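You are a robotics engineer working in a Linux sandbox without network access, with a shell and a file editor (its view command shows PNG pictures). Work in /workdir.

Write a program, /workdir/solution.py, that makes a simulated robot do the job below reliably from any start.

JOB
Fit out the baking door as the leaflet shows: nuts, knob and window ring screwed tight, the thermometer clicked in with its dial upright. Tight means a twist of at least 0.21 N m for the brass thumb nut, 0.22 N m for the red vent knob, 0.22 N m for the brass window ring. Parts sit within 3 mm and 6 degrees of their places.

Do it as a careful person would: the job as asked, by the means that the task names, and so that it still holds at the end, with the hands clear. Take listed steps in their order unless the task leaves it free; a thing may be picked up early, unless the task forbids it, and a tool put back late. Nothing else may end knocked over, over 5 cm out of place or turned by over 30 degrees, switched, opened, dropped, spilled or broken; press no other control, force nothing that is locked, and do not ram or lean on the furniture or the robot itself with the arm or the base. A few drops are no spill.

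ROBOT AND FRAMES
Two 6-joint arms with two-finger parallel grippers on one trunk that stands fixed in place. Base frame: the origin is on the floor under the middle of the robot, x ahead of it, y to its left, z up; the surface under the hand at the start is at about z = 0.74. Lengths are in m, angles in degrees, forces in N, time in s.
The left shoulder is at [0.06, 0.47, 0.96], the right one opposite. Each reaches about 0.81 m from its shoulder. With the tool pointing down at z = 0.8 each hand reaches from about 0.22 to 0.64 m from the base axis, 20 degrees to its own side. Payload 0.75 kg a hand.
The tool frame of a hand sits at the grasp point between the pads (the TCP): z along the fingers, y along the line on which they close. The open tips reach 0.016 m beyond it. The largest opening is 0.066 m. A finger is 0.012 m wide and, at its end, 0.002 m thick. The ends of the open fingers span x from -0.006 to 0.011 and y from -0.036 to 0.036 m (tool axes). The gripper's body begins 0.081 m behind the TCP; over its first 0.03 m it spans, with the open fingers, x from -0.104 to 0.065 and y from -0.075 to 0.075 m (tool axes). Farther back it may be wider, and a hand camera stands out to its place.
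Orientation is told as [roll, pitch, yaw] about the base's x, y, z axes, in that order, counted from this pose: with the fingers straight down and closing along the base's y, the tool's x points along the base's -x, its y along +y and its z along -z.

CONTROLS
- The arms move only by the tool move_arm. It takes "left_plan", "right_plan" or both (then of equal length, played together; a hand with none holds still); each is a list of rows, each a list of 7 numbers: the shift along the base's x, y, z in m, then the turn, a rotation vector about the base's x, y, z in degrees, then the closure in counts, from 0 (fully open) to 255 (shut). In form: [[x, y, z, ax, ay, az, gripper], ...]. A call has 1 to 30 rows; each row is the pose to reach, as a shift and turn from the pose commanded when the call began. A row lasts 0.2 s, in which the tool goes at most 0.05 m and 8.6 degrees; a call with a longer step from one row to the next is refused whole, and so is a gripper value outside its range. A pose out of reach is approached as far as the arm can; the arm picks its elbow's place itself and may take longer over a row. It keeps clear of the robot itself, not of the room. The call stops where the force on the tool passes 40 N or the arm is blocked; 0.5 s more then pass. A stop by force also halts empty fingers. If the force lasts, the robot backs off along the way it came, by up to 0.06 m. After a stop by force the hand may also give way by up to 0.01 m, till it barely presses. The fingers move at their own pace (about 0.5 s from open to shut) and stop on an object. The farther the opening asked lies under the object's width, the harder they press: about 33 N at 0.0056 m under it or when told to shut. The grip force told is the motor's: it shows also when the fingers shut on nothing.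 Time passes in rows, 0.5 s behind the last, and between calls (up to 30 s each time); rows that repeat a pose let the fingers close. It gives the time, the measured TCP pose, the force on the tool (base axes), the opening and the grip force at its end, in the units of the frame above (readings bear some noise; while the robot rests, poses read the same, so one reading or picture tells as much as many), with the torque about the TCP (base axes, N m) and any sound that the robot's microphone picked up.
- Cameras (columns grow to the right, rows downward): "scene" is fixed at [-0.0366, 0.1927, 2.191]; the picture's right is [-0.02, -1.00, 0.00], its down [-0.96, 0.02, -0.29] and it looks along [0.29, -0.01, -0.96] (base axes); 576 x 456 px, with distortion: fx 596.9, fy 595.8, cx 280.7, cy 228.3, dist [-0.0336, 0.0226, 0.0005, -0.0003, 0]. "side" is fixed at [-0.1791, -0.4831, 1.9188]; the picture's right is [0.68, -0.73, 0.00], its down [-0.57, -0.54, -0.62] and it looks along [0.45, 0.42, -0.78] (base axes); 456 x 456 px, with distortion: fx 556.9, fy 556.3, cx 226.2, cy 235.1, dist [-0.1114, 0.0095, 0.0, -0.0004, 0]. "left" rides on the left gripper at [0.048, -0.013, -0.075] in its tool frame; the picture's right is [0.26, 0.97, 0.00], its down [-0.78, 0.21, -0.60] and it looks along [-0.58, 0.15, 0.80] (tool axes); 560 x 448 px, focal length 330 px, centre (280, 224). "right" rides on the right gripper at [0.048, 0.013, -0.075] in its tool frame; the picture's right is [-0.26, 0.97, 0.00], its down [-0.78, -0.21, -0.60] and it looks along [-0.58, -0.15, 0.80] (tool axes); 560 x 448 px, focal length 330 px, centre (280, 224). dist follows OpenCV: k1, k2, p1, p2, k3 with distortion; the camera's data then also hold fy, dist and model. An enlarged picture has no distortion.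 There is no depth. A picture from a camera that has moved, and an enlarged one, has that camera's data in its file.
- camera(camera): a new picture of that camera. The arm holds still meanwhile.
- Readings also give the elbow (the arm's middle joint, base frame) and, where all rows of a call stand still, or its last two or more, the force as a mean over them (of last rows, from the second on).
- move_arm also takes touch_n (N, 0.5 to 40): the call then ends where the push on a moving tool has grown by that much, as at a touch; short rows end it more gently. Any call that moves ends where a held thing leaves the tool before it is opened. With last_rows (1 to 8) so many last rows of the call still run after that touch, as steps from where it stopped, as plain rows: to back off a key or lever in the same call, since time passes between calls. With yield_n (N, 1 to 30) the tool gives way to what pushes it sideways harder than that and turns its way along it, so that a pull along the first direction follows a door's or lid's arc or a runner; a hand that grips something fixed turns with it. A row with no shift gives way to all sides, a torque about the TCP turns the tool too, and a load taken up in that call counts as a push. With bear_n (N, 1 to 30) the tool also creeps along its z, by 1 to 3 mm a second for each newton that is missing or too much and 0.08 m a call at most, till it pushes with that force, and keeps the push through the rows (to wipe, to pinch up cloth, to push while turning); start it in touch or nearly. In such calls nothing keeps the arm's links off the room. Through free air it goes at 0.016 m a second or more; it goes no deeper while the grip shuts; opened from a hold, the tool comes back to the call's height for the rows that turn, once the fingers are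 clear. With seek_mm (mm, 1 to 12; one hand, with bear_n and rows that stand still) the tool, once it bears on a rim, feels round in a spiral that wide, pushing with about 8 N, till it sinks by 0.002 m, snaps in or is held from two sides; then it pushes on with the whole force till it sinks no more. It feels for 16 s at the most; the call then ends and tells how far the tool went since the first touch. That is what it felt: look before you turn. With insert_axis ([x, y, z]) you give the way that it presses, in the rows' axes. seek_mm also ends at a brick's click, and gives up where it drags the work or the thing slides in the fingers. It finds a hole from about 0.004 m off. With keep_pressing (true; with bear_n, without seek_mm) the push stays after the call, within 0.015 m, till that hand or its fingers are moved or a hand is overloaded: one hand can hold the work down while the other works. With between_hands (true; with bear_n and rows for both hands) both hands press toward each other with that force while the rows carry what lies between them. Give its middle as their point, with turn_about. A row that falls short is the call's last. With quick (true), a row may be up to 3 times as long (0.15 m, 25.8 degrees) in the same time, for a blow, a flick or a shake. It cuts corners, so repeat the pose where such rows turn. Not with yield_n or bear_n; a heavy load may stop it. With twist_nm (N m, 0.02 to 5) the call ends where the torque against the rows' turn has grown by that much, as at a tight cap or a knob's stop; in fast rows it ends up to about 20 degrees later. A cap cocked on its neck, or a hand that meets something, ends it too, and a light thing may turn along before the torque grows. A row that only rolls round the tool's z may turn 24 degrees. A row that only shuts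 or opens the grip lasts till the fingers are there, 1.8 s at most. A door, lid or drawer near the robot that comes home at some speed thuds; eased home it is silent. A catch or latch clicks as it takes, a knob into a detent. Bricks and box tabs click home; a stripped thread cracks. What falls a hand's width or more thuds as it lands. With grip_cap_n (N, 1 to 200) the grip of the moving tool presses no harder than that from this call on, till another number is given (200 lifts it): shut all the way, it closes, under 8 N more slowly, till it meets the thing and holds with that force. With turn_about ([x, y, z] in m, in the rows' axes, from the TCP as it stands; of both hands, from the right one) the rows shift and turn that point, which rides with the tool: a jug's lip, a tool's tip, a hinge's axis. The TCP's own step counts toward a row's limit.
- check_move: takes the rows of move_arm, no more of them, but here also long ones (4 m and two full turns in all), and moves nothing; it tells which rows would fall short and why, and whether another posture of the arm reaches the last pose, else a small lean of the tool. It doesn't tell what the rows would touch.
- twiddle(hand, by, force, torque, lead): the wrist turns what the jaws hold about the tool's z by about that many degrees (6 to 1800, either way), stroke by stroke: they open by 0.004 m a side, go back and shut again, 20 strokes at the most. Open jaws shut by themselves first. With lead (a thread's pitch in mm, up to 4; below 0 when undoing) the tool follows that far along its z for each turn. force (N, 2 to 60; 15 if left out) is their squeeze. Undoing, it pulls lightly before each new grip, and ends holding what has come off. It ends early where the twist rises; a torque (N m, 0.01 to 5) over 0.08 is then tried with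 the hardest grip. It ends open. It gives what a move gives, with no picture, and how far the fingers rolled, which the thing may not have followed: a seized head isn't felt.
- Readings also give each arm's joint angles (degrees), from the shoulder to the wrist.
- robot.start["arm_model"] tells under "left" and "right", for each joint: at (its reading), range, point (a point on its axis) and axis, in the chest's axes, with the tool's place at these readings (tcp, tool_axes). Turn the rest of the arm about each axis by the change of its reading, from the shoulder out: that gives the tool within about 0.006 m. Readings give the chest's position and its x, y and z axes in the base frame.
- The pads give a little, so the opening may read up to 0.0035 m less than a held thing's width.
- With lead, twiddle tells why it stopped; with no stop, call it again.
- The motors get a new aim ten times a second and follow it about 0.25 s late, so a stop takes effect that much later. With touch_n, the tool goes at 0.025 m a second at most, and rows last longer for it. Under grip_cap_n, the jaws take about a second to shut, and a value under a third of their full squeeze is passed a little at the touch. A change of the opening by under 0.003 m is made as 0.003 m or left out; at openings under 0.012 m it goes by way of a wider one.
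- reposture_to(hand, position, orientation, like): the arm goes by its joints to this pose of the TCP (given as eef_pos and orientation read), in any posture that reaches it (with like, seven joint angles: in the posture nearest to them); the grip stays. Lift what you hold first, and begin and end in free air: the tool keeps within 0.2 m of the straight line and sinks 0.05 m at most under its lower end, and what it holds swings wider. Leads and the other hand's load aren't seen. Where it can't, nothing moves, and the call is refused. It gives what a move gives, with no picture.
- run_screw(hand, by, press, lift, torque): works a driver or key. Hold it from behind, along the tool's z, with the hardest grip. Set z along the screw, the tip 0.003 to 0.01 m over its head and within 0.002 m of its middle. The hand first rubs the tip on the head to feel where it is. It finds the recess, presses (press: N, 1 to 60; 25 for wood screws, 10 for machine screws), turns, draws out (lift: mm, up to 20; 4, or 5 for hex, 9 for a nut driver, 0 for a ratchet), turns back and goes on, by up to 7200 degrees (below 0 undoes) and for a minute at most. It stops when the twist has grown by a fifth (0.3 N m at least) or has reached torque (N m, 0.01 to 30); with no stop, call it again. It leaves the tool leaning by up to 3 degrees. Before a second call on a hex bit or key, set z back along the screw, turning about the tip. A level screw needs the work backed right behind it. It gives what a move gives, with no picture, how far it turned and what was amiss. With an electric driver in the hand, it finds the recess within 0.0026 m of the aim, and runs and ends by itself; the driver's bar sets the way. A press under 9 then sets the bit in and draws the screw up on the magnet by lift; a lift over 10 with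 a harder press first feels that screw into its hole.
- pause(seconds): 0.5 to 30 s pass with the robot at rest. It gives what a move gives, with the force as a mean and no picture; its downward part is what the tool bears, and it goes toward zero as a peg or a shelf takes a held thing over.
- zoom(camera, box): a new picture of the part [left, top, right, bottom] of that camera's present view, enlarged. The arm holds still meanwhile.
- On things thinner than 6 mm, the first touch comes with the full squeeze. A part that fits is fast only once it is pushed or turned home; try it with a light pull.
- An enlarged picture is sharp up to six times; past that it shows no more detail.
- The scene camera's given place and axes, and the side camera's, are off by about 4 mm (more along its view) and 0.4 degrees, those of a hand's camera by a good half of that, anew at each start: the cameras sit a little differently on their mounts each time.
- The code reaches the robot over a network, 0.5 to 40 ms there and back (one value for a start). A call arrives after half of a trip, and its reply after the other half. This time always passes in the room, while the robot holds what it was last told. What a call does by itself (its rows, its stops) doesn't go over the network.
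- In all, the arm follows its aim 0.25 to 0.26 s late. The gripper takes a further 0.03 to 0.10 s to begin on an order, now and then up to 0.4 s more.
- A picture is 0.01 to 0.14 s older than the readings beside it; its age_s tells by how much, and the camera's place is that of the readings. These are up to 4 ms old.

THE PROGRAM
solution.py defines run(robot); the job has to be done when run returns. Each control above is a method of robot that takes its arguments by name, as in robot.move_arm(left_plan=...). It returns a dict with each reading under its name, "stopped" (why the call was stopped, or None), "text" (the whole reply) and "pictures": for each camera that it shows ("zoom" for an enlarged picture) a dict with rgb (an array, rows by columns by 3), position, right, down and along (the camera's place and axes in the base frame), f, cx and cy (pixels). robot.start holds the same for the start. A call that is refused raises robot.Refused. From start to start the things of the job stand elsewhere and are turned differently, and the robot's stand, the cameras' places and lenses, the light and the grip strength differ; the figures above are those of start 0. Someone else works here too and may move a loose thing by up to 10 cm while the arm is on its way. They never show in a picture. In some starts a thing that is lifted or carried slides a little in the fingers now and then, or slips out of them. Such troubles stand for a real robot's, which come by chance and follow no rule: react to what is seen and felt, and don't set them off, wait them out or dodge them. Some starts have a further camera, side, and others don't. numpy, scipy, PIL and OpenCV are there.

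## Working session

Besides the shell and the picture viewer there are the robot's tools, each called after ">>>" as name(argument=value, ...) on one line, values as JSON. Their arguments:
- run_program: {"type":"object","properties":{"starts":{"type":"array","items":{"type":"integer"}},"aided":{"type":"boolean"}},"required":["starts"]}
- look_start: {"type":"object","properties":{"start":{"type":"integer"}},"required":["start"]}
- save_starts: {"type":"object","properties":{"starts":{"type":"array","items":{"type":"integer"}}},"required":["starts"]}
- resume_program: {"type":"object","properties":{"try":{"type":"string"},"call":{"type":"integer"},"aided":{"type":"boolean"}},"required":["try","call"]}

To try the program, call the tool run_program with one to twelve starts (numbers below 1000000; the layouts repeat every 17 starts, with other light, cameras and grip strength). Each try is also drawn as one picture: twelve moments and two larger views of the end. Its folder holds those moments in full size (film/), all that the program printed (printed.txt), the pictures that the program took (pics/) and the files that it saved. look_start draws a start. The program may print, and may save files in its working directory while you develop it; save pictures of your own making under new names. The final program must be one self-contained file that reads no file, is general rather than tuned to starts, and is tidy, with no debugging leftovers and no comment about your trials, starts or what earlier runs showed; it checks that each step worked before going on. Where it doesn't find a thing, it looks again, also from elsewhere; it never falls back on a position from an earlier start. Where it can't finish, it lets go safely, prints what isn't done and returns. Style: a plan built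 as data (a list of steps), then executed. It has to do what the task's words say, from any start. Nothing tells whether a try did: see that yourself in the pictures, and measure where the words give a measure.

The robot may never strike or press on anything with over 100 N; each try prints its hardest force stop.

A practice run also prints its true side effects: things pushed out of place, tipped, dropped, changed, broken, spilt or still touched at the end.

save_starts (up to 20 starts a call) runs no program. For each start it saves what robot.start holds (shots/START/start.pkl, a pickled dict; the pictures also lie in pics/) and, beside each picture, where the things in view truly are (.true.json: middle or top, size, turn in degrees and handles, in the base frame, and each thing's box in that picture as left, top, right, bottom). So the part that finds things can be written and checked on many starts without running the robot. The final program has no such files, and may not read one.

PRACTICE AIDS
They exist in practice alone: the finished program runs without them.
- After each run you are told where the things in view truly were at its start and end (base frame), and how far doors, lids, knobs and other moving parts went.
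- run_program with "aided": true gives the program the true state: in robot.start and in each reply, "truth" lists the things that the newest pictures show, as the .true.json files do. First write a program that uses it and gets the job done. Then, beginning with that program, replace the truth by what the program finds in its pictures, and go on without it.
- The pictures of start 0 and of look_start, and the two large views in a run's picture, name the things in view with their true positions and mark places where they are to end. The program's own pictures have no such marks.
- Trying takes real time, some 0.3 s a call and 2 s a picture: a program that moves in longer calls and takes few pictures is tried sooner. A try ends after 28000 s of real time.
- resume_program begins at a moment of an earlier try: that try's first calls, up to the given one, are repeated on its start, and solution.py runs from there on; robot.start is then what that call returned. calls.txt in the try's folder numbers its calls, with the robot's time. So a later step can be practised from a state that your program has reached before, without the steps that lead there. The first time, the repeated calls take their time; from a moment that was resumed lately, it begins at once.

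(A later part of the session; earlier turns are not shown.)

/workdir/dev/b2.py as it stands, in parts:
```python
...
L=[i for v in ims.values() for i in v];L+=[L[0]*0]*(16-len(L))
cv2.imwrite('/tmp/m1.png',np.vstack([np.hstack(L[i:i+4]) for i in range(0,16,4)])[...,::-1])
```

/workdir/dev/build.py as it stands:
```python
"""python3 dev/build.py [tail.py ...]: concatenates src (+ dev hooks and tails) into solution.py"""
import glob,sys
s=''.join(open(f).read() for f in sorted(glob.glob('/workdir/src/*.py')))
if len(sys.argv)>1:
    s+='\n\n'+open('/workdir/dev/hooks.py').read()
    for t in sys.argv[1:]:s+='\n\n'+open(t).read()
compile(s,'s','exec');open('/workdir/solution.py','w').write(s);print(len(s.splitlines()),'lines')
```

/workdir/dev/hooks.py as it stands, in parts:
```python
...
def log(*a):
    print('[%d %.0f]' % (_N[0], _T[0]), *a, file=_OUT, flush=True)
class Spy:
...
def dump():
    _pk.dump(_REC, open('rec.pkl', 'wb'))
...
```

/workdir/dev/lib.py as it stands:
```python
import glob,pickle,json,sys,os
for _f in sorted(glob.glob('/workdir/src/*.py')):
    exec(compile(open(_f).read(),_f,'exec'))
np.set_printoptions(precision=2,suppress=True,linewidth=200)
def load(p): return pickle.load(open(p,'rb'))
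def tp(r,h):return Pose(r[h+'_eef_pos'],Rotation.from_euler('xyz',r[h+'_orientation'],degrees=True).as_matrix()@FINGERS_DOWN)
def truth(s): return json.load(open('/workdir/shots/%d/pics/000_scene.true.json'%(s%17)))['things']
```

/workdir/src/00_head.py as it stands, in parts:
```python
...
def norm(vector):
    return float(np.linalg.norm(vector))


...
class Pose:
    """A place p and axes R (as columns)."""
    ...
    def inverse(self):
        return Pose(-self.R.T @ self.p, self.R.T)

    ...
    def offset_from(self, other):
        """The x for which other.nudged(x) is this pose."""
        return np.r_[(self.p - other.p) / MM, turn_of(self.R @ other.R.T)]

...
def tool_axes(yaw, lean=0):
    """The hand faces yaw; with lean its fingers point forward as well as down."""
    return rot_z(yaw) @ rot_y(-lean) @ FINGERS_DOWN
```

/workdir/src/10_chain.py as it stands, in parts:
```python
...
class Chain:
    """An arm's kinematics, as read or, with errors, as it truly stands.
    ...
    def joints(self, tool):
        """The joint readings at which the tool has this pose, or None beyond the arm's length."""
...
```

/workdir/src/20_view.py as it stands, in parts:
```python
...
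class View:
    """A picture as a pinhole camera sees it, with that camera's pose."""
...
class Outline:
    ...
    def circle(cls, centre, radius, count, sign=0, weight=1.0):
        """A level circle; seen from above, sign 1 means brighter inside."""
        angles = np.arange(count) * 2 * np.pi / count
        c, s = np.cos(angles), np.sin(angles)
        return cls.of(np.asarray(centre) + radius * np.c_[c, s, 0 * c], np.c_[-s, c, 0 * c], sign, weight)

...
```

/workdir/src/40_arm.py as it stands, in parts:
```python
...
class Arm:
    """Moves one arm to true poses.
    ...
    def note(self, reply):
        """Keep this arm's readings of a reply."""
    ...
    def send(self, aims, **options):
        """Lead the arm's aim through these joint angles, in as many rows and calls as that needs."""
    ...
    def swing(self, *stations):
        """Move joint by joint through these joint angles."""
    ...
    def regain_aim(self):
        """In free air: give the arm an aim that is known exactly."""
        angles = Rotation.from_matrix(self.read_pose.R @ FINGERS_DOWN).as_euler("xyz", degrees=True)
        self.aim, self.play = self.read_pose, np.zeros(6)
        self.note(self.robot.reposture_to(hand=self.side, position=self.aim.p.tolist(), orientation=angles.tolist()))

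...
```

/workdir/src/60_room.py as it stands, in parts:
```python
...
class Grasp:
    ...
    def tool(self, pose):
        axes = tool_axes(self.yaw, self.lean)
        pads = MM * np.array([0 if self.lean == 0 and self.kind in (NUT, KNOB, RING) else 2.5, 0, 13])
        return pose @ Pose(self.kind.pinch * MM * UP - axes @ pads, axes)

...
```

```bash
cd /workdir && cut -c1-330 runs/006_start1/dev.txt | sed 's/  */ /g' | awk '/===== thumb/{f=1} f'; grep -v 'glide\|swing' runs/006_start7/dev.txt | cut -c1-330 | sed 's/  */ /g'
```

```text
[134 181] ===== thumb nut 0.09623385122717765 165 0 165.0
[135 186] swing 1 q [ -4. -3. 129. -0. 54. 1.] miss [-0.76 0.49 -3.17 0.18 0.57 0.45] fr [0.49 0.97 0.5 0.37 0.58 0.57]
[136 187] glide l z 822.0 miss [-0.99 -1.53 0.71] [ 0.1 -0.21 -0.07] play [ 0.08 0.9 0.28 0.1 -0.19 -0.13] F [ 1.6 -0.8 4.4] w 65.9 
[137 187] locate ['thumb nut'] share 0.73 n 93 sc 0.55 d [-1.47 -0.45 2.6 -0.01 -0.25 0.12] p [342.53 449.55 742.6 ] tilt 0.2
[138 189] glide l z 781.7 miss [0.36 0.26 0.47] [-0.02 -0.24 0. ] play [-0.08 0.96 0.25 0.1 -0.19 -0.13] F [ 1.4 -0.4 4.6] w 45.0 
[139 190] glide l z 764.6 miss [-0. 0.49 0.9 ] [-0. -0.34 0.02] play [ 0.08 0.99 0.24 0.1 -0.19 0.13] F [ 0.3 -0.5 3.8] w 45.0 
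[140 191] grip (0,) {'rows': 3} w 28.2 32.9
[141 193] glide l z 885.7 miss [ 1.56 -0.15 -1.31] [-0.05 0.29 -0.15] play [-0.03 -0.79 -0.31 -0.1 0.19 0.13] F [-0.7 -1. -6.8] w 28.2 
[142 195] swing 1 q [-33. 14. 108. -0. 60. -4.] miss [ 1.66 0.59 4.31 -0.28 -0.31 -0.1 ] fr [0.49 0.97 0.5 0.37 0.58 0.57]
[143 196] glide l z 876.3 miss [-0.12 -0.12 -1.81] [-0.2 -0.36 -0. ] play [ 0.07 1.06 0.32 -0.1 -0.25 0.11] F [ 1.4 -1.8 3.9] w 28.2 
[144 196] locate ['thumb nut'] share 0.57 n 54 sc 0.63 d [ 0.76 -0.56 -3.55 -0.12 -2.51 0.07] p [381.15 264.62 853.74] tilt 2.1
[145 196] door left True [ 0.06 0.23 -0.88 0.04 0.08 0.01]
[146 198] glide l z 844.0 miss [ 0.81 -0.78 1.36] [-0.07 -0.1 -0.03] play [ 0.07 1.08 -0.42 -0.1 0.31 0.11] F [-6.1 4.7 -0.6] w 28.2 
[147 198] glide l z 844.0 miss [ 0. -0.28 0.16] [-0.07 -0.1 -0.03] play [-0.07 1.05 -0.42 -0.1 0.31 0.11] F [-6.6 4.3 -1.3] w 28.2 
[148 200] glide l z 840.8 miss [-2.77 1.91 -1.24] [0.38 0.33 0.16] play [-0.13 1.16 -0.25 0.09 0.21 -0.23] F [-3.5 1.5 1.7] w 28.2 
[149 201] glide l z 839.1 miss [-3.56 2.09 -1.84] [0.54 0.82 0.18] play [-0.08 1.23 0.74 0.14 0.15 -0.35] F [ 2.7 -1.9 10.4] w 28.2 
[150 202] glide l z 837.9 miss [-2.79 1.74 -2.79] [0.44 0.64 0.17] play [-0.08 1.35 0.67 0.14 0.57 -0.33] F [ 1. -1. 6.6] w 28.2 
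[151 202] glide l z 837.7 miss [-2.7 1.52 -2.9 ] [0.36 0.69 0.08] play [-0.05 1.92 0.88 0.08 0.55 -0.15] F [ 5.9 -4.1 12.1] w 28.2 push
[152 203] glide l z 837.6 miss [-2.7 1.52 -3. ] [0.36 0.69 0.08] play [-0.05 2.46 1.13 -0.1 0.52 -0.15] F [ 6. -3.9 17.5] w 28.2 push
[152 203] stopped at 12.609139215096876
[153 203] locate ['thumb nut'] share 0.49 n 46 sc 0.51 d [-0.22 0. -0.51 1.74 2.75 -0.08] p [382.78 263.59 840.12] tilt 2.6
[154 210] TEXT twiddle None | | ['fingers rolled: 90.0\nstrokes: 2']
[154 210] twiddle 90 [-31.41 18.34 108.11 -1.74 58.19 87.51] [376.35 267.92 823.48] [-0.1 -0.12 0.03] 0.0446
[155 210] locate ['thumb nut'] share 0.24 n 25 sc 0.64 d [-1.67 1.89 -2.95 0.02 -0.01 0.06] p [381.03 265.38 837.66] tilt 0.8
[156 244] TEXT twiddle None | | ['fingers rolled: 180.0\nstrokes: 3']
[156 244] twiddle 180 [-31.59 19. 106.44 -1.88 60.04 146.01] [377.37 265.07 826.26] [ 0.03 0.1 -0.02] 0.0646
[157 244] locate ['thumb nut'] share 0.50 n 60 sc 0.45 d [-0.86 1.5 -2.46 0.1 0.21 -0.27] p [381.85 264.98 838.15] tilt 0.5
[158 273] TEXT twiddle None | | ['fingers rolled: 360.0\nstrokes: 3']
[158 273] twiddle 360 [-31.6 19.03 106.38 -1.8 60.02 145.16] [377.81 264.98 826.26] [0. 0.05 0.03] 0.0446
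[159 273] locate ['thumb nut'] share 0.38 n 45 sc 0.67 d [-0.42 1.75 -3.27 0.09 0.05 1.05] p [382.28 265.24 837.34] tilt 0.7
[160 350] TEXT twiddle it turns too hard, or the strokes slip, at about 0.23 N m | | ['fingers rolled: 384.0\nstrokes: 5\nstopped: it turns too hard, or the strokes slip, at about 0.23 N m']
[160 350] twiddle 720 [-32.28 20.41 106.72 -1.31 57.99 49.87] [378.94 261.64 815.08] [ 0.07 -0.01 -0.07] 0.0659
[161 350] locate ['thumb nut'] share 0.13 n 15 sc 0.58 d [-2.41 -0.85 -3.23 0.03 -0.02 0.09] p [380.3 262.64 837.38] tilt 0.8
[162 364] TEXT twiddle the twist at the wrist rose to the torque asked for | | ['fingers rolled: 12.0\nstrokes: 2\nstopped: the twist at the wrist rose to the torque asked for']
[162 364] twiddle 1080 [-32.05 20.32 106.9 -1.5 57.8 66.66] [379.02 262.45 814.89] [-0.03 -0.06 0.05] 0.0478
[163 364] locate ['thumb nut'] share 0.18 n 22 sc 0.64 d [-3.04 -1.06 -2.72 0.01 -0. 0.05] p [379.66 262.42 837.88] tilt 0.8
[164 364] grip (0.045,) {'rows': 2} w 45.0 0.0
[165 366] glide l z 889.0 miss [-1. 0.24 1.84] [-0.16 -0.17 0.04] play [-0.02 -1.08 -0.43 0.1 0.31 -0.11] F [-0.4 -0.3 -5.9] w 45.0 
[166 366] locate ['thumb nut'] share 0.54 n 68 sc 0.62 d [-2.92 2.24 -4.71 -0.05 0.01 0.35] p [379.78 265.73 835.9 ] tilt 0.8
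[168 374] swing 1 q [76. 0. 94. 1. 87. -3.] miss [-1.88 3.23 -1.86 0.55 -1.2 0.23] fr [0.42 0.97 0.66 0.37 0.98 0.51]
[3 14] play [-0.16 0.95 -0.7 0.28 0.32 -0.22] aim-q [ 0.09 -0.25 -0.03 -0.53 -0.18 0.3 ]
[4 14] after regain aim-q [ 0.1 -0.19 -0.05 0. 0.05 0.1 ] [0.1 1.2 2. ]
[9 23] door right True [ 3.45 -5.74 -2.06 -2.39 -0.54 2.48]
[11 26] door right True [-0.57 1.38 0.73 -0.11 -0.09 -0.08]
[13 29] door right True [ 0.88 0.17 -0.18 0.1 -0.19 -0.01]
[15 34] door right True [-0.07 0.52 0.23 0. 0.01 -0.01]
[18 42] door right True [ 0.45 0.38 -0.04 0.1 -0.17 -0.01]
[21 52] door right True [ 0.44 0.14 0.26 0.07 0.04 -0.03]
[21 52] errors [ 0.5 0.04 0.29 -1.58 1.17 -1.52 4.8 -0.42 0.63 0.02 0.18 0.97 0.57 -0.09 -0.02 0.12 -0.37 0.58 1.48 0. 0.12 0.07]
[21 52] ===== sight glass 0.14078465685195396 150 0 -105.0
[24 59] locate ['sight glass'] share 0.79 n 59 sc 0.36 d [ 0.18 -0.58 -3.12 0.03 -0.06 0.01] p [ 471.18 -308.58 736.88] tilt 0.1
[32 68] grip (0,) {'rows': 3} w 36.2 33.1
[36 74] locate ['sight glass'] share 0.78 n 42 sc 0.62 d [-0.18 -0.25 0.16 0.09 -0.27 -0.07] p [474.18 -76. 809.19] tilt 0.2
[37 74] door right True [-0.02 -0.12 -0.3 -0.02 0.04 0.01]
[47 84] stopped at -0.7795100888238204
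[48 84] locate ['sight glass'] share 0.80 n 43 sc 0.34 d [-0.23 0.02 0.09 0.03 0.64 -0.02] p [475.26 -74.39 781.22] tilt 0.7
[49 85] grip (0.053,) {'rows': 2} w 52.8 0.1
[51 87] locate ['sight glass'] share 0.72 n 55 sc 0.51 d [-0.06 0.03 0.53 0.07 0.25 -0.06] p [475.26 -74.46 781.75] tilt 0.4
[51 87] ===== vent disc 0.818060770914804 135 0 -90.00000000000001
[55 92] locate ['vent disc'] share 0.80 n 209 sc 0.54 d [ 0.61 -0.01 -3.29 -0.06 -0.06 -0.53] p [ 600.61 -323.01 736.71] tilt 0.1
[60 98] grip (0,) {'rows': 3} w 24.8 33.2
[64 105] locate ['vent disc'] share 0.80 n 132 sc 0.48 d [ 0. 0.39 0.08 0.27 -0.14 1.4 ] p [294.46 -6.92 841.18] tilt 0.1
[65 105] door right True [ 0.01 -0.29 0.11 -0.02 0. -0.01]
[85 123] stopped at -0.18918858671235217
[86 123] locate ['vent disc'] share 0.77 n 127 sc 0.51 d [ 0.1 0.05 0.02 0.01 -0.27 -1.12] p [295.01 -10.12 769.84] tilt 0.3
[87 124] grip (0.041,) {'rows': 2} w 40.8 0.1
[89 126] locate ['vent disc'] share 0.72 n 166 sc 0.48 d [ 0.28 0.45 0.09 -0.01 -0.11 -0.01] p [295.1 -9.62 769.9 ] tilt 0.0
[89 126] no way collar
[89 126] ===== vent knob 0.28778190812099014 300 0 119.99999999999999
[93 134] locate ['vent knob'] share 0.66 n 73 sc 0.48 d [-1.86 -0.81 0.43 0.06 -0.11 0.17] p [ 461.14 -469.81 740.43] tilt 0.1
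[101 142] grip (0,) {'rows': 3} w 34.8 33.9
[105 149] locate ['vent knob'] share 0.64 n 54 sc 0.37 d [-0.17 0.3 -1.71 -0.33 0.52 0.04] p [295.6 -7.91 841.86] tilt 0.3
[106 149] door right True [ 0.29 0.22 -0.23 0.02 -0.01 0.01]
[118 160] stopped at 7.557912460147809
[119 160] locate ['vent knob'] share 0.62 n 53 sc 0.39 d [-0.04 -0.03 0.1 -0.23 0.34 0.04] p [295.11 -10. 811.63] tilt 0.2
[120 168] TEXT twiddle None | | ['fingers rolled: 90.0\nstrokes: 2']
[120 168] twiddle 90 [63.18 42.1 74.37 1.29 62.92 95.11] [293.01 -13.17 784.43] [ 0.23 -0.1 0.01] 0.0484
[121 168] locate ['vent knob'] share 0.59 n 61 sc 0.43 d [-0.19 -0.68 0.03 -0.04 -0.03 0.04] p [294.71 -10.68 811.59] tilt 0.1
[122 242] TEXT twiddle None | | ['fingers rolled: 121.0\nstrokes: 4']
[122 242] twiddle 180 [ 62.98 44.4 72.76 1.91 62.74 154.8 ] [293.36 -10.28 771.27] [ 0.06 -0.05 0.05] 0.0656
[123 242] locate ['vent knob'] share 0.50 n 50 sc 0.56 d [-0.16 0.3 0.01 -0.42 0.05 -0.07] p [294.74 -9.71 811.57] tilt 0.3
[124 282] TEXT twiddle the arm has no room for the strokes | | ['fingers rolled: 87.0\nstrokes: 4\nstopped: the arm has no room for the strokes']
[124 282] twiddle 360 [ 62.8 44.27 72.31 2.16 64.04 150.33] [293.25 -12.22 774.62] [ 0.1 -0.24 0.04] 0.0258
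[125 282] locate ['vent knob'] share 0.56 n 24 sc 0.55 d [-0.4 -1.43 -1.16 -0.19 0.25 -0.07] p [294.51 -11.43 810.4 ] tilt 0.2
[126 321] TEXT twiddle the grip shut on nothing | | ['fingers rolled: 240.0\nstrokes: 3\nstopped: the grip shut on nothing']
[126 321] twiddle 720 [ 62.76 44.46 72.47 1.93 63.72 118.28] [294.6 -12.9 772.13] [ 0.14 -0.21 -0.01] 0.0256
[127 321] locate ['vent knob'] share 0.55 n 22 sc 0.53 d [-0.84 0.54 -0.65 -0.07 -0.11 -0.07] p [294.07 -9.46 810.91] tilt 0.2
[128 348] TEXT twiddle the arm has no room for the strokes | | ['fingers rolled: 33.0\nstrokes: 4\nstopped: the arm has no room for the strokes']
[128 348] twiddle 1080 [ 62.75 44.07 72.8 1.97 63.84 154.57] [293.43 -14.19 774.15] [-0.14 -0.07 0.11] 0.026
[129 348] locate ['vent knob'] share 0.49 n 20 sc 0.54 d [-0.38 1.13 -0.59 0.01 -0.08 -0.03] p [294.53 -8.87 810.97] tilt 0.2
[130 350] grip (0.051000000000000004,) {'rows': 2} w 50.8 0.0
[132 352] locate ['vent knob'] share 0.55 n 62 sc 0.42 d [-0.04 0.54 -0.21 -0.12 0. -0.14] p [294.86 -9.46 811.35] tilt 0.1
```

```bash
cd /workdir && cat > dev/show.py <<'EOF'
"""python3 dev/show.py rec.pkl idx,idx,... [cols] [size] : overlays of logged fits -> /tmp/m1.png"""
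import sys,pickle,cv2,numpy as np
ims=[];S=int(sys.argv[4]) if len(sys.argv)>4 else 330;cols=int(sys.argv[3]) if len(sys.argv)>3 else 5
for f,sel in zip(sys.argv[1].split('+'),sys.argv[2].split('+')):
  R=pickle.load(open(f if f.endswith('pkl') else 'runs/%s/rec.pkl'%f,'rb'))
  sel=None if sel=='all' else [int(x) for x in sel.split(',')]
  for e in R:
    if sel and e['n'] not in sel:continue
    im=cv2.imdecode(np.frombuffer(e['png'],np.uint8),1);h,w=im.shape[:2]
    im=np.clip(im*1.25,0,255).astype(np.uint8);fr=np.unpackbits(e['free'])[:h*w].reshape(h,w);im[cv2.Canny(fr*255,50,100)>0]=(255,0,255)
    if e.get('px') is not None:
        for p,g in zip(e['px'],e['good']):cv2.circle(im,tuple(int(a) for a in np.round(p)),2,(0,0,255) if g else (255,0,0),-1)
    im=cv2.resize(im,(S,int(S*.8)),interpolation=cv2.INTER_AREA);cv2.putText(im,'%d %s'%(e['n'],e['tag']),(4,14),0,.45,(255,255,0),1);ims.append(im)
ims+=[ims[0]*0]*(-len(ims)%cols)
cv2.imwrite('/tmp/m1.png',np.vstack([np.hstack(ims[i:i+cols]) for i in range(0,len(ims),cols)])[...,::-1])
EOF
python3 dev/show.py 006_start1+006_start7 all+24,36,48,51,64,86,93,105,119,121,132 5 320; grep -v 'glide\|swing' runs/006_start1/dev.txt | cut -c1-200 | sed 's/  */ /g' | awk '/===== handle/{f=1} /===== thumb/{f=0} f'
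```

```text
[98 137] ===== handle bar 2.0785446468078765 0 0 -90.00000000000001
[101 145] locate ['handle bar'] share 1.00 n 94 sc 0.35 d [-1.1 -1.2 -2.06 -0.01 -0.06 -0.06] p [291.9 624.8 737.94] tilt 0.1
[105 150] grip (0,) {'rows': 3} w 29.1 33.0
[110 159] locate ['handle bar'] share 0.94 n 60 sc 0.42 d [ 0.26 -1.07 0.17 0.01 -0.05 0.05] p [379.68 187.58 856. ] tilt 0.7
[111 159] door left True [ 0.28 -0.23 -0.29 -0.02 -0.02 -0.02]
[130 177] stopped at -0.21213535590192123
[131 177] locate ['handle bar'] share 0.94 n 62 sc 0.40 d [-0.02 1.05 0.4 -0.25 0.3 -0.26] p [379.74 191.61 806.23] tilt 0.3
[132 179] grip (0.045,) {'rows': 2} w 45.1 0.1
[134 181] locate ['handle bar'] share 0.97 n 91 sc 0.27 d [ 0.47 0.97 0.53 -0.08 0.19 -0.29] p [380.11 191.71 806.32] tilt 0.3
```

View /tmp/m1.png

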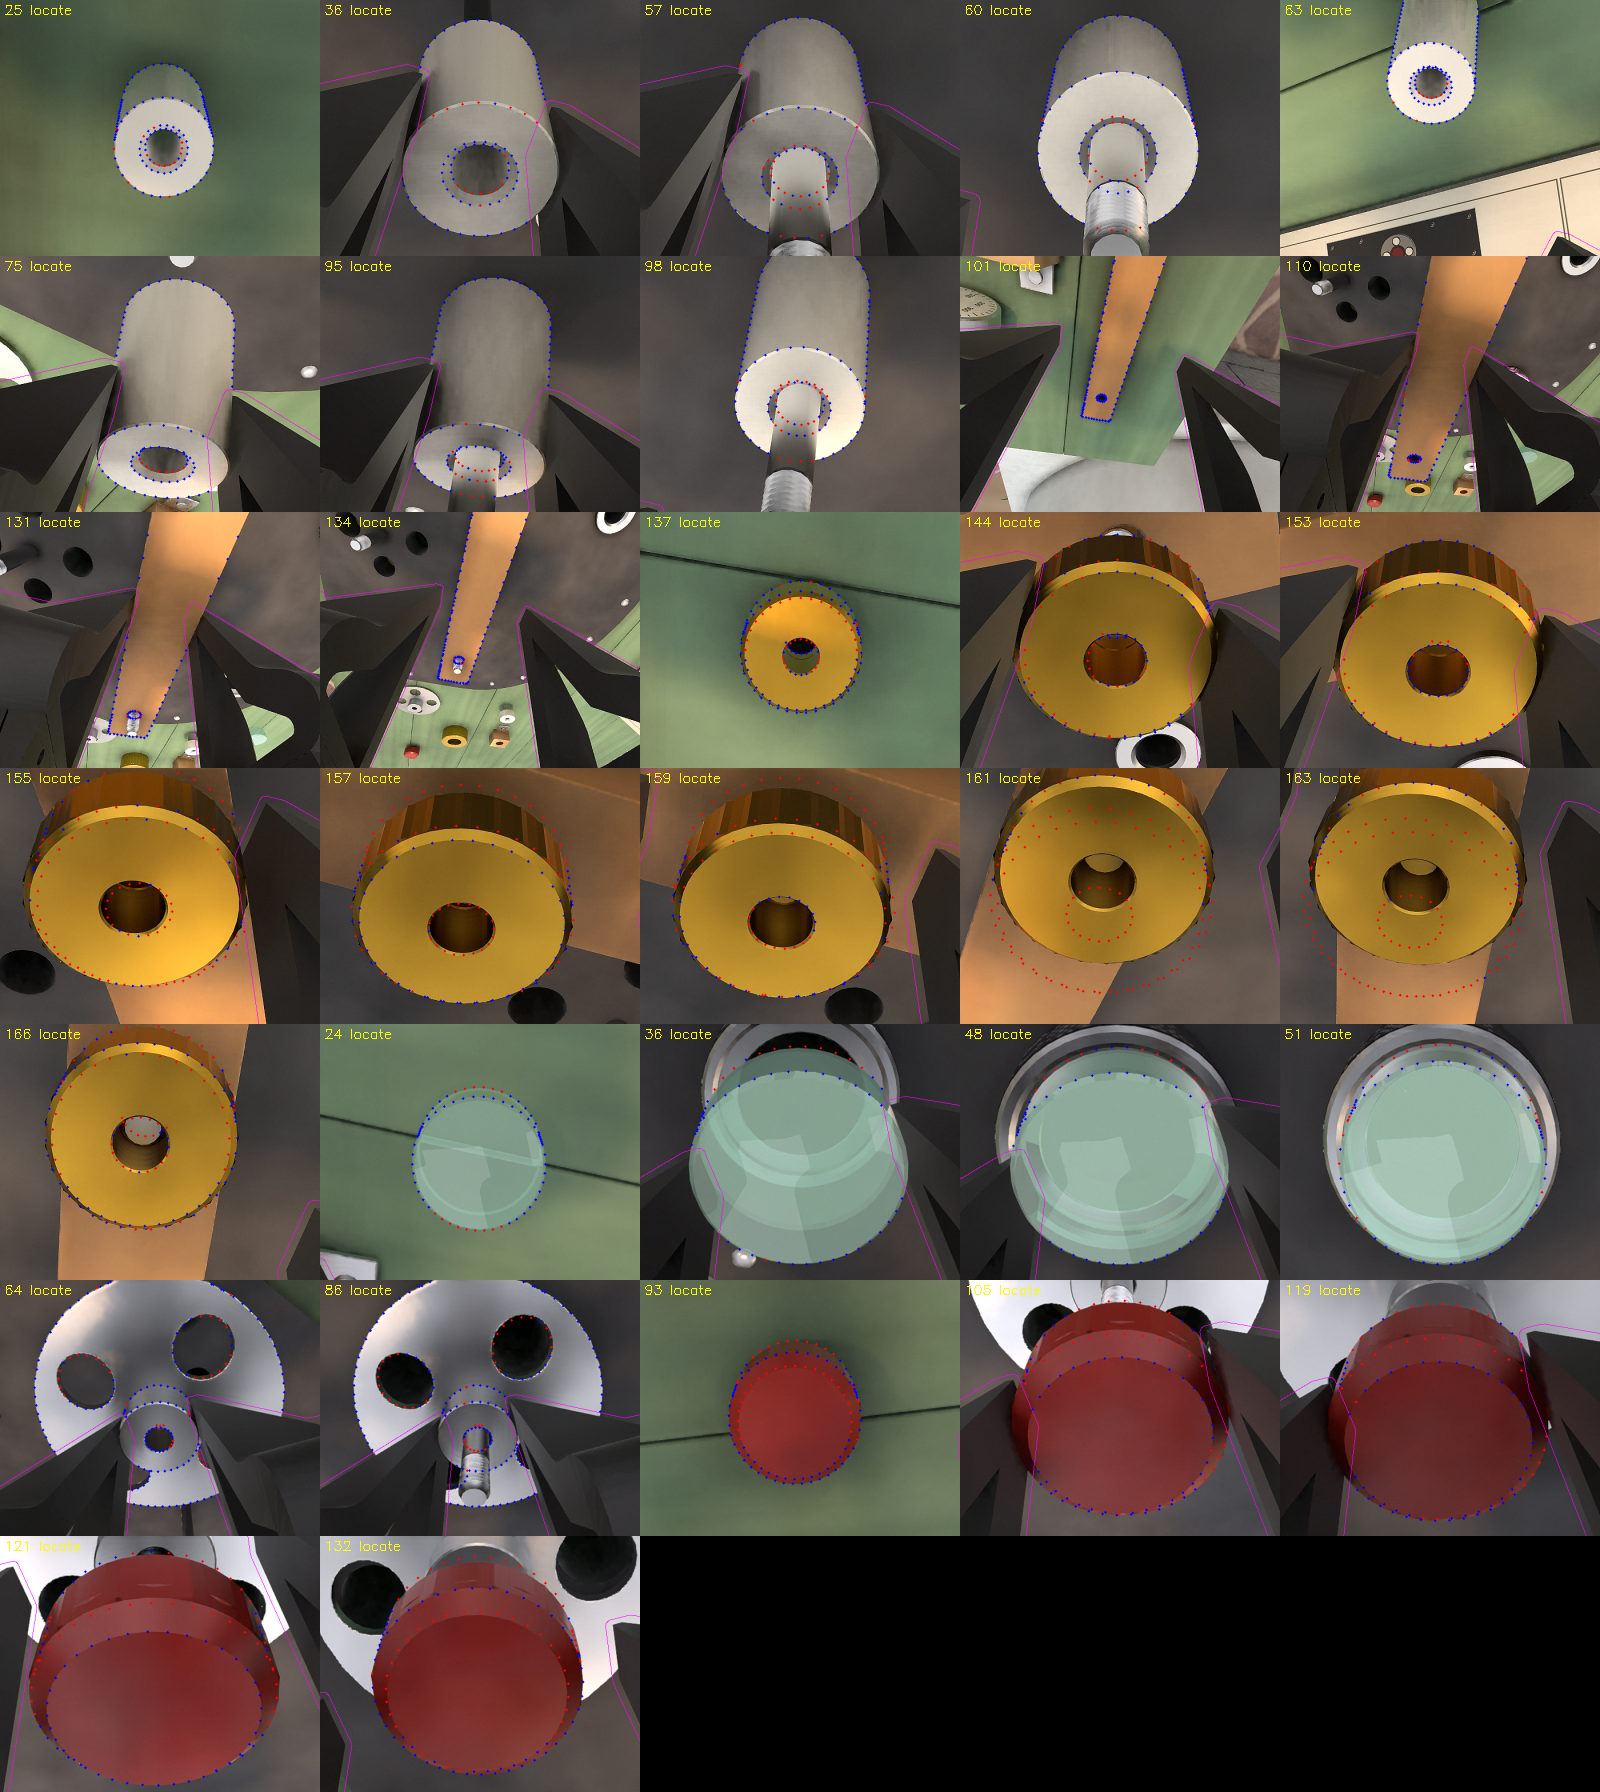

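```bash
cd /workdir && cat > /tmp/t.py <<'EOF'
exec(open('/workdir/dev/lib.py').read())
np.set_printoptions(precision=3)
H=load('runs/005_start5/hyst.pkl');c=Chain(np.array([.06,-.47,.96]))
P=np.array([r['right_eef_pos'] for _,_,r in H])*1e3;O=np.array([r['right_orientation'] for _,_,r in H]);J=np.array([r['right_joint angles'] for _,_,r in H])[:,[0,1,3,4,5,6]]
Q=np.array([c.joints(tp(r,'right')) for _,_,r in H]);F=np.array([np.r_[r['right_ft_force'],r['right_torque']] for _,_,r in H])
print(P.std(0),O.std(0),J.std(0),Q.std(0),(Q-J).mean(0),F.std(0),sep='\n');print(np.c_[P,O,J][:8])
c=Chain(np.array([.06,.47,.96]))
J=np.array([r['left_joint angles'] for _,_,r in H])[:,[0,1,3,4,5,6]]*[-1,1,1,-1,1,-1];Q=np.array([c.joints(tp(r,'left')) for _,_,r in H]);print((Q-J).mean(0),(Q-J).std(0))
A=np.array([c.joints(Pose(p,R)) for p,R,r in H]);print((A-J)[:32,[1,2,4]].T)
for run in('runs/004_start2','runs/004_start7'):
  for h,s in(('left',-1),('right',1)):
    c=Chain(np.array([.06,-.47*s,.96]));E=[e for e in load(run+'/log.pkl') if e['tag']=='door' and e['h']==h]
    J=np.array([e['r'][h+'_joint angles'] for e in E])[:,[0,1,3,4,5,6]]*[s,1,1,s,1,s]
    d=np.array([c.tool(j).offset_from(tp(e['r'],h)) for j,e in zip(J,E)]);print(d.mean(0),d.std(0))
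    M=[c.tool(j).inverse()@View(e['pic']).told for j,e in zip(J,E)];print('  cam vs J',np.std([m.offset_from(M[0]) for m in M],0))
    M=[tp(e['r'],h).inverse()@View(e['pic']).told for j,e in zip(J,E)];print('  cam vs cart',np.std([m.offset_from(M[0]) for m in M],0))
EOF
python3 /tmp/t.py
```

```text
[0.055 0.037 0.175]
[0.    0.061 0.029]
[0.    0.039 0.02  0.024 0.023 0.   ]
[0.021 0.037 0.03  0.04  0.037 0.022]
[-0.014 -0.082  0.115 -0.046 -0.036  0.068]
[0.606 0.512 0.549 0.023 0.042 0.021]
[[ 356.3 -219.4 1013.1   -0.4    0.4    0.1   40.2    6.4   91.     0.    83.2   40.1]
 [ 356.3 -219.4 1013.1   -0.4    0.4    0.1   40.2    6.4   91.     0.    83.2   40.1]
 [ 356.3 -219.4 1013.1   -0.4    0.4    0.1   40.2    6.4   91.     0.    83.2   40.1]
 [ 356.3 -219.4 1013.1   -0.4    0.4    0.1   40.2    6.4   91.     0.    83.2   40.1]
 [ 356.4 -219.4 1013.2   -0.4    0.4    0.1   40.2    6.4   91.     0.    83.2   40.1]
 [ 356.4 -219.4 1013.2   -0.4    0.4    0.1   40.2    6.4   90.9    0.    83.2   40.1]
 [ 356.4 -219.4 1013.2   -0.4    0.4    0.1   40.2    6.4   90.9    0.    83.2   40.1]
 [ 356.4 -219.4 1013.2   -0.4    0.4    0.1   40.2    6.4   90.9    0.    83.3   40.1]]
[-0.01  -0.119  0.163  0.01  -0.085 -0.062] [0.025 0.048 0.075 0.013 0.06  0.041]
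[[ 1.091  1.042  0.995  0.951  1.008  0.867  0.708  0.551  0.395  0.242  0.091 -0.059 -0.207 -0.353 -0.396 -0.538 -0.396 -0.253 -0.107  0.041  0.391  0.743  0.896  0.95   0.905  0.862  0.505  0.15
  -0.204 -0.557 -0.909 -1.259]
 [ 0.455  0.328  0.399  0.566  0.432  0.494  0.232  0.066 -0.101 -0.272 -0.345 -0.521 -0.499 -0.38  -0.464 -0.35  -0.064  0.12   0.301  0.479 -0.183 -0.448 -0.517 -0.49  -0.667 -0.547  0.133  0.41
   0.583  0.652  0.617  0.479]
 [-1.246 -1.17  -1.294 -1.317 -1.34  -1.261 -0.94  -0.817 -0.794 -0.77  -0.746 -0.72  -0.794 -0.867 -0.74  -0.912 -1.24  -1.367 -1.294 -1.32  -1.009 -0.795 -0.679 -0.86  -0.739 -0.815 -1.039 -1.16
  -1.279 -1.295 -1.309 -1.22 ]]
[ 0.206 -0.259  0.061  0.014  0.009 -0.042] [0.264 0.369 0.342 0.076 0.046 0.046]
  cam vs J [0.372 0.307 0.278 0.054 0.052 0.05 ]
  cam vs cart [0.269 0.19  0.179 0.042 0.026 0.028]
[ 0.13   0.268  0.074 -0.028  0.025  0.045] [0.261 0.257 0.312 0.048 0.053 0.049]
  cam vs J [0.283 0.342 0.249 0.035 0.04  0.047]
  cam vs cart [0.212 0.141 0.137 0.034 0.037 0.026]
[ 0.181 -0.374 -0.077  0.022  0.007 -0.065] [0.302 0.193 0.278 0.037 0.044 0.046]
  cam vs J [0.164 0.24  0.237 0.028 0.062 0.037]
  cam vs cart [0.161 0.201 0.194 0.033 0.048 0.021]
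[ 0.206  0.292 -0.055 -0.026 -0.002  0.055] [0.203 0.288 0.307 0.063 0.043 0.039]
  cam vs J [0.225 0.272 0.303 0.03  0.045 0.033]
  cam vs cart [0.141 0.152 0.175 0.056 0.041 0.036]
```

```bash
cd /workdir && cat > dev/e2.py <<'EOF'
def run(robot):
    robot = Spy(robot); A = Arm(robot, 'left'); D = []
    def go(tag, *aims):
        A.send(list(aims)); D.append((tag, aims[-1].copy(), A.q.copy(), A.read_pose.p, A.force, A.torque))
    A.swing(A.nominal.joints(Pose([.45, .25, .97], tool_axes(-30)))); A.regain_aim()
    A.swing(A.nominal.joints(Pose([.45, .25, .92], tool_axes(-30))))
    q0 = A.nominal.joints(A.aim); E = np.eye(6); B = np.array([.5, 2.2, 1.3, .7, .8, .6]); s = np.array([1, 1, 1, 1, -1, 1])
    if robot.start['left_eef_pos'][2] > 0 and len(robot.start['truth']) and abs([t for t in robot.start['truth'] if t['name'] == 'wooden handle bar'][0]['centre'][0] - .484) < .002:
        q = q0 + s * 0.5; go('pre', q - s * B, q)
        for j in (0, 1, 2, 4):
            for k in range(14): q = q + s[j] * E[j] * 0.03; go('stair%d' % j, q)
        for j in (0, 1, 2, 3, 4):
            for k in range(12): q = q - s[j] * E[j] * B[j] / 7; go('back%d' % j, q)
    else:
        rng = np.random.default_rng(0)
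        for mode in ('fast', 'slow', 'slower'):
            for k in range(14):
                q = q0 + rng.uniform(-.15, .15, 6); b = q - 1.5 * s * B
                go(mode, *{'fast': [b, b, q], 'slow': [b, b, q - .5 * s * B, q - .15 * s * B, q], 'slower': [b, b, q - .6 * s * B, q - .3 * s * B, q - .15 * s * B, q - .05 * s * B, q, q]}[mode])
        for n in (1, 2, 4):
            for k in range(6):
                a = q0 + s * B * (-1) ** k; q = q0 + s * B * (-1) ** (k + 1)
                go('rev%d' % n, *[q + (a - q) * (1 - (i + 1) / n) ** 2 for i in range(n)])
        for k in range(4): A.note(robot.pause(seconds=1)); D.append(('rest', q.copy(), A.q.copy(), A.read_pose.p, A.force, A.torque))
    _pk.dump(D, open('D.pkl', 'wb'))
EOF
python3 dev/build.py dev/e2.py
```

```text
1165 lines
```

>>> run_program(starts=[5,3], aided=true)

```text
start 5: the program ran to its end; ended at 89 s after 120 calls; force stops 0; side effects: none; picture: runs/007_start5/film.png
truly, at the start (base frame, m): long ceramic spacer middle [0.578, 0.36, 0.758], turned -153.0 degrees; long ceramic spacer middle [0.379, 0.36, 0.758], turned 69.0 degrees; wooden handle bar middle [0.484, 0.448, 0.751], turned 84.0 degrees; steel vent disc middle [0.277, -0.38, 0.749], turned 85.0 degrees; short brass collar middle [0.534, -0.159, 0.748], turned 113.0 degrees; round sight glass middle [0.585, -0.191, 0.746], turned 171.0 degrees; stepped ceramic bush middle [0.344, -0.249, 0.754], turned -3.0 degrees; brass thumb nut middle [0.25, 0.497, 0.748], turned -144.0 degrees; brass thumb nut middle [0.561, 0.471, 0.748], turned 7.0 degrees; red vent knob middle [0.272, -0.204, 0.75], turned -17.0 degrees; brass window ring middle [0.595, -0.329, 0.752], turned 63.0 degrees; oven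 thermometer middle [0.395, 0.623, 0.767], turned 89.0 degrees; baking door middle [0.395, 0.09, 0.791], turned -90.0 degrees
truly, at the end (base frame, m): long ceramic spacer middle [0.578, 0.36, 0.758], turned -153.0 degrees; long ceramic spacer middle [0.379, 0.36, 0.758], turned 69.0 degrees; wooden handle bar middle [0.484, 0.448, 0.751], turned 84.0 degrees; steel vent disc middle [0.277, -0.38, 0.749], turned 85.0 degrees; short brass collar middle [0.534, -0.159, 0.748], turned 113.0 degrees; round sight glass middle [0.585, -0.191, 0.746], turned 171.0 degrees; stepped ceramic bush middle [0.344, -0.249, 0.754], turned -3.0 degrees; brass thumb nut middle [0.25, 0.497, 0.748], turned -144.0 degrees; brass thumb nut middle [0.561, 0.471, 0.748], turned 7.0 degrees; red vent knob middle [0.272, -0.204, 0.75], turned -17.0 degrees; brass window ring middle [0.595, -0.329, 0.752], turned 63.0 degrees; oven thermometer middle [0.395, 0.623, 0.767], turned 89.0 degrees; baking door middle [0.395, 0.09, 0.791], turned -90.0 degrees; leaflet middle [0.773, 0.033, 0.873], turned -91.0 degrees

start 3: the program ran to its end; ended at 98 s after 67 calls; force stops 0; side effects: none; picture: runs/007_start3/film.png
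truly, at the start (base frame, m): long ceramic spacer middle [0.239, 0.455, 0.758], turned -114.0 degrees; long ceramic spacer middle [0.714, 0.367, 0.758], turned -126.0 degrees; wooden handle bar middle [0.491, 0.537, 0.751], turned -107.0 degrees; steel vent disc middle [0.3, -0.21, 0.749], turned 166.0 degrees; short brass collar middle [0.503, -0.348, 0.748], turned -85.0 degrees; round sight glass middle [0.416, -0.249, 0.746], turned -12.0 degrees; stepped ceramic bush middle [0.686, -0.171, 0.754], turned 99.0 degrees; brass thumb nut middle [0.404, 0.583, 0.748], turned -167.0 degrees; brass thumb nut middle [0.242, 0.362, 0.748], turned 50.0 degrees; red vent knob middle [0.42, -0.342, 0.75], turned -10.0 degrees; brass window ring middle [0.409, -0.173, 0.752], turned 164.0 degrees; oven thermometer middle [0.352, 0.455, 0.767], turned -10.0 degrees; baking door middle [0.395, 0.09, 0.791], turned -90.0 degrees; leaflet middle [0.697, 0.116, 0.873], turned -93.0 degrees
truly, at the end (base frame, m): long ceramic spacer middle [0.239, 0.455, 0.758], turned -114.0 degrees; long ceramic spacer middle [0.714, 0.367, 0.758], turned -126.0 degrees; wooden handle bar middle [0.491, 0.537, 0.751], turned -107.0 degrees; steel vent disc middle [0.3, -0.21, 0.749], turned 166.0 degrees; short brass collar middle [0.503, -0.348, 0.748], turned -85.0 degrees; round sight glass middle [0.416, -0.249, 0.746], turned -12.0 degrees; stepped ceramic bush middle [0.686, -0.171, 0.754], turned 99.0 degrees; brass thumb nut middle [0.404, 0.583, 0.748], turned -167.0 degrees; brass thumb nut middle [0.242, 0.362, 0.748], turned 50.0 degrees; red vent knob middle [0.42, -0.342, 0.75], turned -10.0 degrees; brass window ring middle [0.409, -0.173, 0.752], turned 164.0 degrees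; oven thermometer middle [0.352, 0.455, 0.767], turned -10.0 degrees; baking door middle [0.395, 0.09, 0.791], turned -90.0 degrees; leaflet middle [0.697, 0.116, 0.873], turned -93.0 degrees
```

```bash
cd /workdir && cat > /tmp/t.py <<'EOF'
exec(open('/workdir/dev/lib.py').read())
np.set_printoptions(precision=3)
D=load('runs/007_start5/D.pkl');c=Chain(np.array([.06,.47,.96]))
for j in(0,1,2,4):
    E=[d for d in D if d[0]=='stair%d'%j];print('stair',j,np.array([d[2][j]-E[0][2][j] for d in E]),np.array([norm(d[3]-E[0][3])*1e3 for d in E]).round(1))
for j in(0,1,2,3,4):
    E=[d for d in D if d[0]=='back%d'%j];print('back',j,np.array([d[1][j]-d[2][j] for d in E]).round(2))
D=load('runs/007_start3/D.pkl')
for m in('fast','slow','slower'):
    E=[d for d in D if d[0]==m];L=np.array([d[1]-d[2] for d in E]);P=np.array([d[3]-c.tool(d[1]).p for d in E])*1e3;print(m,L.mean(0),L.std(0),P.std(0))
for d in D:
    if d[0][:3] in('rev','res'):print(d[0],(d[1]-d[2]).round(2),d[4],d[5])
EOF
python3 /tmp/t.py
```

```text
stair 0 [0.    0.112 0.117 0.121 0.184 0.252 0.244 0.294 0.305 0.385 0.39  0.446 0.428 0.439] [0.  1.  1.2 1.4 2.  2.5 2.6 3.  3.2 3.7 3.9 4.3 4.4 4.5]
stair 1 [0.    0.014 0.122 0.105 0.129 0.215 0.222 0.229 0.228 0.235 0.243 0.241 0.256 0.325] [0.  0.2 0.4 0.5 1.5 1.6 1.7 1.7 1.9 2.  2.  2.2 2.3 2.6]
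stair 2 [ 0.     0.009 -0.008  0.015  0.063  0.049  0.067  0.123  0.17   0.018  0.052  0.074  0.131  0.206] [0.  0.1 0.2 0.3 0.4 0.8 1.  1.3 1.4 1.3 1.5 1.6 1.8 2. ]
stair 4 [ 0.    -0.038 -0.069 -0.085 -0.136 -0.017 -0.033 -0.064 -0.08  -0.096 -0.07  -0.055 -0.055 -0.045] [0.  0.2 0.4 0.5 0.7 0.8 0.9 1.  1.1 1.2 1.1 1.  1.  1. ]
back 0 [-0.13 -0.21 -0.24 -0.29 -0.2  -0.25 -0.23 -0.28 -0.24 -0.29 -0.28 -0.35]
back 1 [-0.89 -1.24 -1.54 -1.86 -2.14 -2.45 -2.65 -2.85 -2.91 -2.92 -2.78 -2.98]
back 2 [ 0.07 -0.1  -0.28 -0.35 -0.19 -0.29 -0.46 -0.21 -0.4  -0.17 -0.16 -0.22]
back 3 [-0.06 -0.16 -0.25 -0.36 -0.45 -0.13 -0.23  0.09 -0.01 -0.11 -0.21  0.12]
back 4 [-0.44 -0.36 -0.24 -0.14 -0.02  0.09 -0.38 -0.29 -0.08  0.01  0.14 -0.25]
fast [ 0.118 -0.209  0.056  0.189 -0.15   0.057] [0.172 0.286 0.296 0.161 0.195 0.248] [0.938 1.358 1.395]
slow [ 0.083 -0.22  -0.026  0.183 -0.151  0.041] [0.069 0.171 0.241 0.069 0.155 0.133] [0.645 0.59  0.6  ]
slower [ 0.088 -0.241 -0.072  0.156 -0.062  0.136] [0.046 0.118 0.162 0.132 0.136 0.132] [0.396 0.667 0.764]
rev1 [-0.26 -2.39 -0.86  0.    0.32 -0.15] [-0.4  1.1 -6.4] [-0.1  -0.27 -0.05]
rev1 [ 0.12 -0.21  0.18  0.04 -0.18  0.3 ] [ 1.2 -1.9  3.1] [0.06 0.25 0.06]
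rev1 [-0.04 -2.53 -0.45  0.    0.15 -0.13] [-0.3  0.9 -5.6] [-0.08 -0.3  -0.06]
rev1 [ 0.48 -0.2   0.17  0.06 -0.29  0.55] [ 2.6 -1.4  2.6] [0.05 0.23 0.04]
rev1 [-0.12 -2.36 -0.84 -0.    0.17 -0.3 ] [-0.5  0.7 -5.7] [-0.03 -0.28 -0.05]
rev1 [ 0.39  0.09 -0.36 -0.06 -0.15  0.4 ] [ 1.7 -0.7  3.4] [0.1  0.25 0.07]
rev2 [ 0.03 -1.98 -1.28 -0.21  0.54  0.01] [-0.9  1.  -5.3] [-0.05 -0.21 -0.01]
rev2 [ 0.25 -0.26  0.18  0.36 -0.23  0.22] [ 1.2 -2.4  3.4] [0.06 0.23 0.02]
rev2 [ 0.04 -2.41 -0.49 -0.21 -0.02 -0.08] [-0.3  0.4 -5.3] [-0.05 -0.28 -0.08]
rev2 [ 0.1  -0.4   0.47  0.22 -0.58 -0.09] [ 2.  -1.6  3.5] [0.01 0.14 0.04]
rev2 [-0.22 -2.68 -0.21 -0.   -0.24 -0.2 ] [ 0.4  0.7 -5.4] [-0.08 -0.26  0.01]
rev2 [ 0.17 -0.25  0.23  0.04 -0.19  0.35] [ 1.7 -1.5  2.8] [0.09 0.28 0.09]
rev4 [-0.15 -2.29 -0.65 -0.21  0.01 -0.16] [ 0.2  0.7 -5. ] [-0.09 -0.26  0.  ]
rev4 [ 0.11 -0.33  0.01  0.13 -0.19  0.16] [-1.2 -0.3  2.1] [-0.13  0.    0.01]
rev4 [-0.11 -2.34 -0.76 -0.11  0.07 -0.25] [-0.3  1.2 -5.9] [-0.11 -0.28 -0.06]
rev4 [ 0.23 -0.34 -0.1   0.04  0.12  0.32] [-3.1  0.1  1.1] [-0.11 -0.12  0.05]
rev4 [-0.35 -2.33 -0.81 -0.01  0.31 -0.44] [ 0.2  1.  -6.2] [-0.08 -0.25 -0.03]
rev4 [ 0.02 -0.3   0.12  0.13 -0.13  0.07] [ 1.1 -0.9  3.9] [0.09 0.24 0.02]
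rest [ 0.01 -0.3  -0.    0.13 -0.01  0.06] [ 1.3 -1.8  1.9] [0.06 0.23 0.05]
rest [-0.03 -0.37  0.06  0.12 -0.1   0.02] [ 0.6 -0.4  3.2] [0.08 0.24 0.03]
rest [-0.04 -0.35 -0.05  0.12 -0.02  0.02] [-0.5 -0.7  3.5] [0.07 0.22 0.04]
rest [-0.01 -0.45  0.02  0.12 -0.08  0.04] [-1.  -0.1  2.4] [0.02 0.25 0.03]
```

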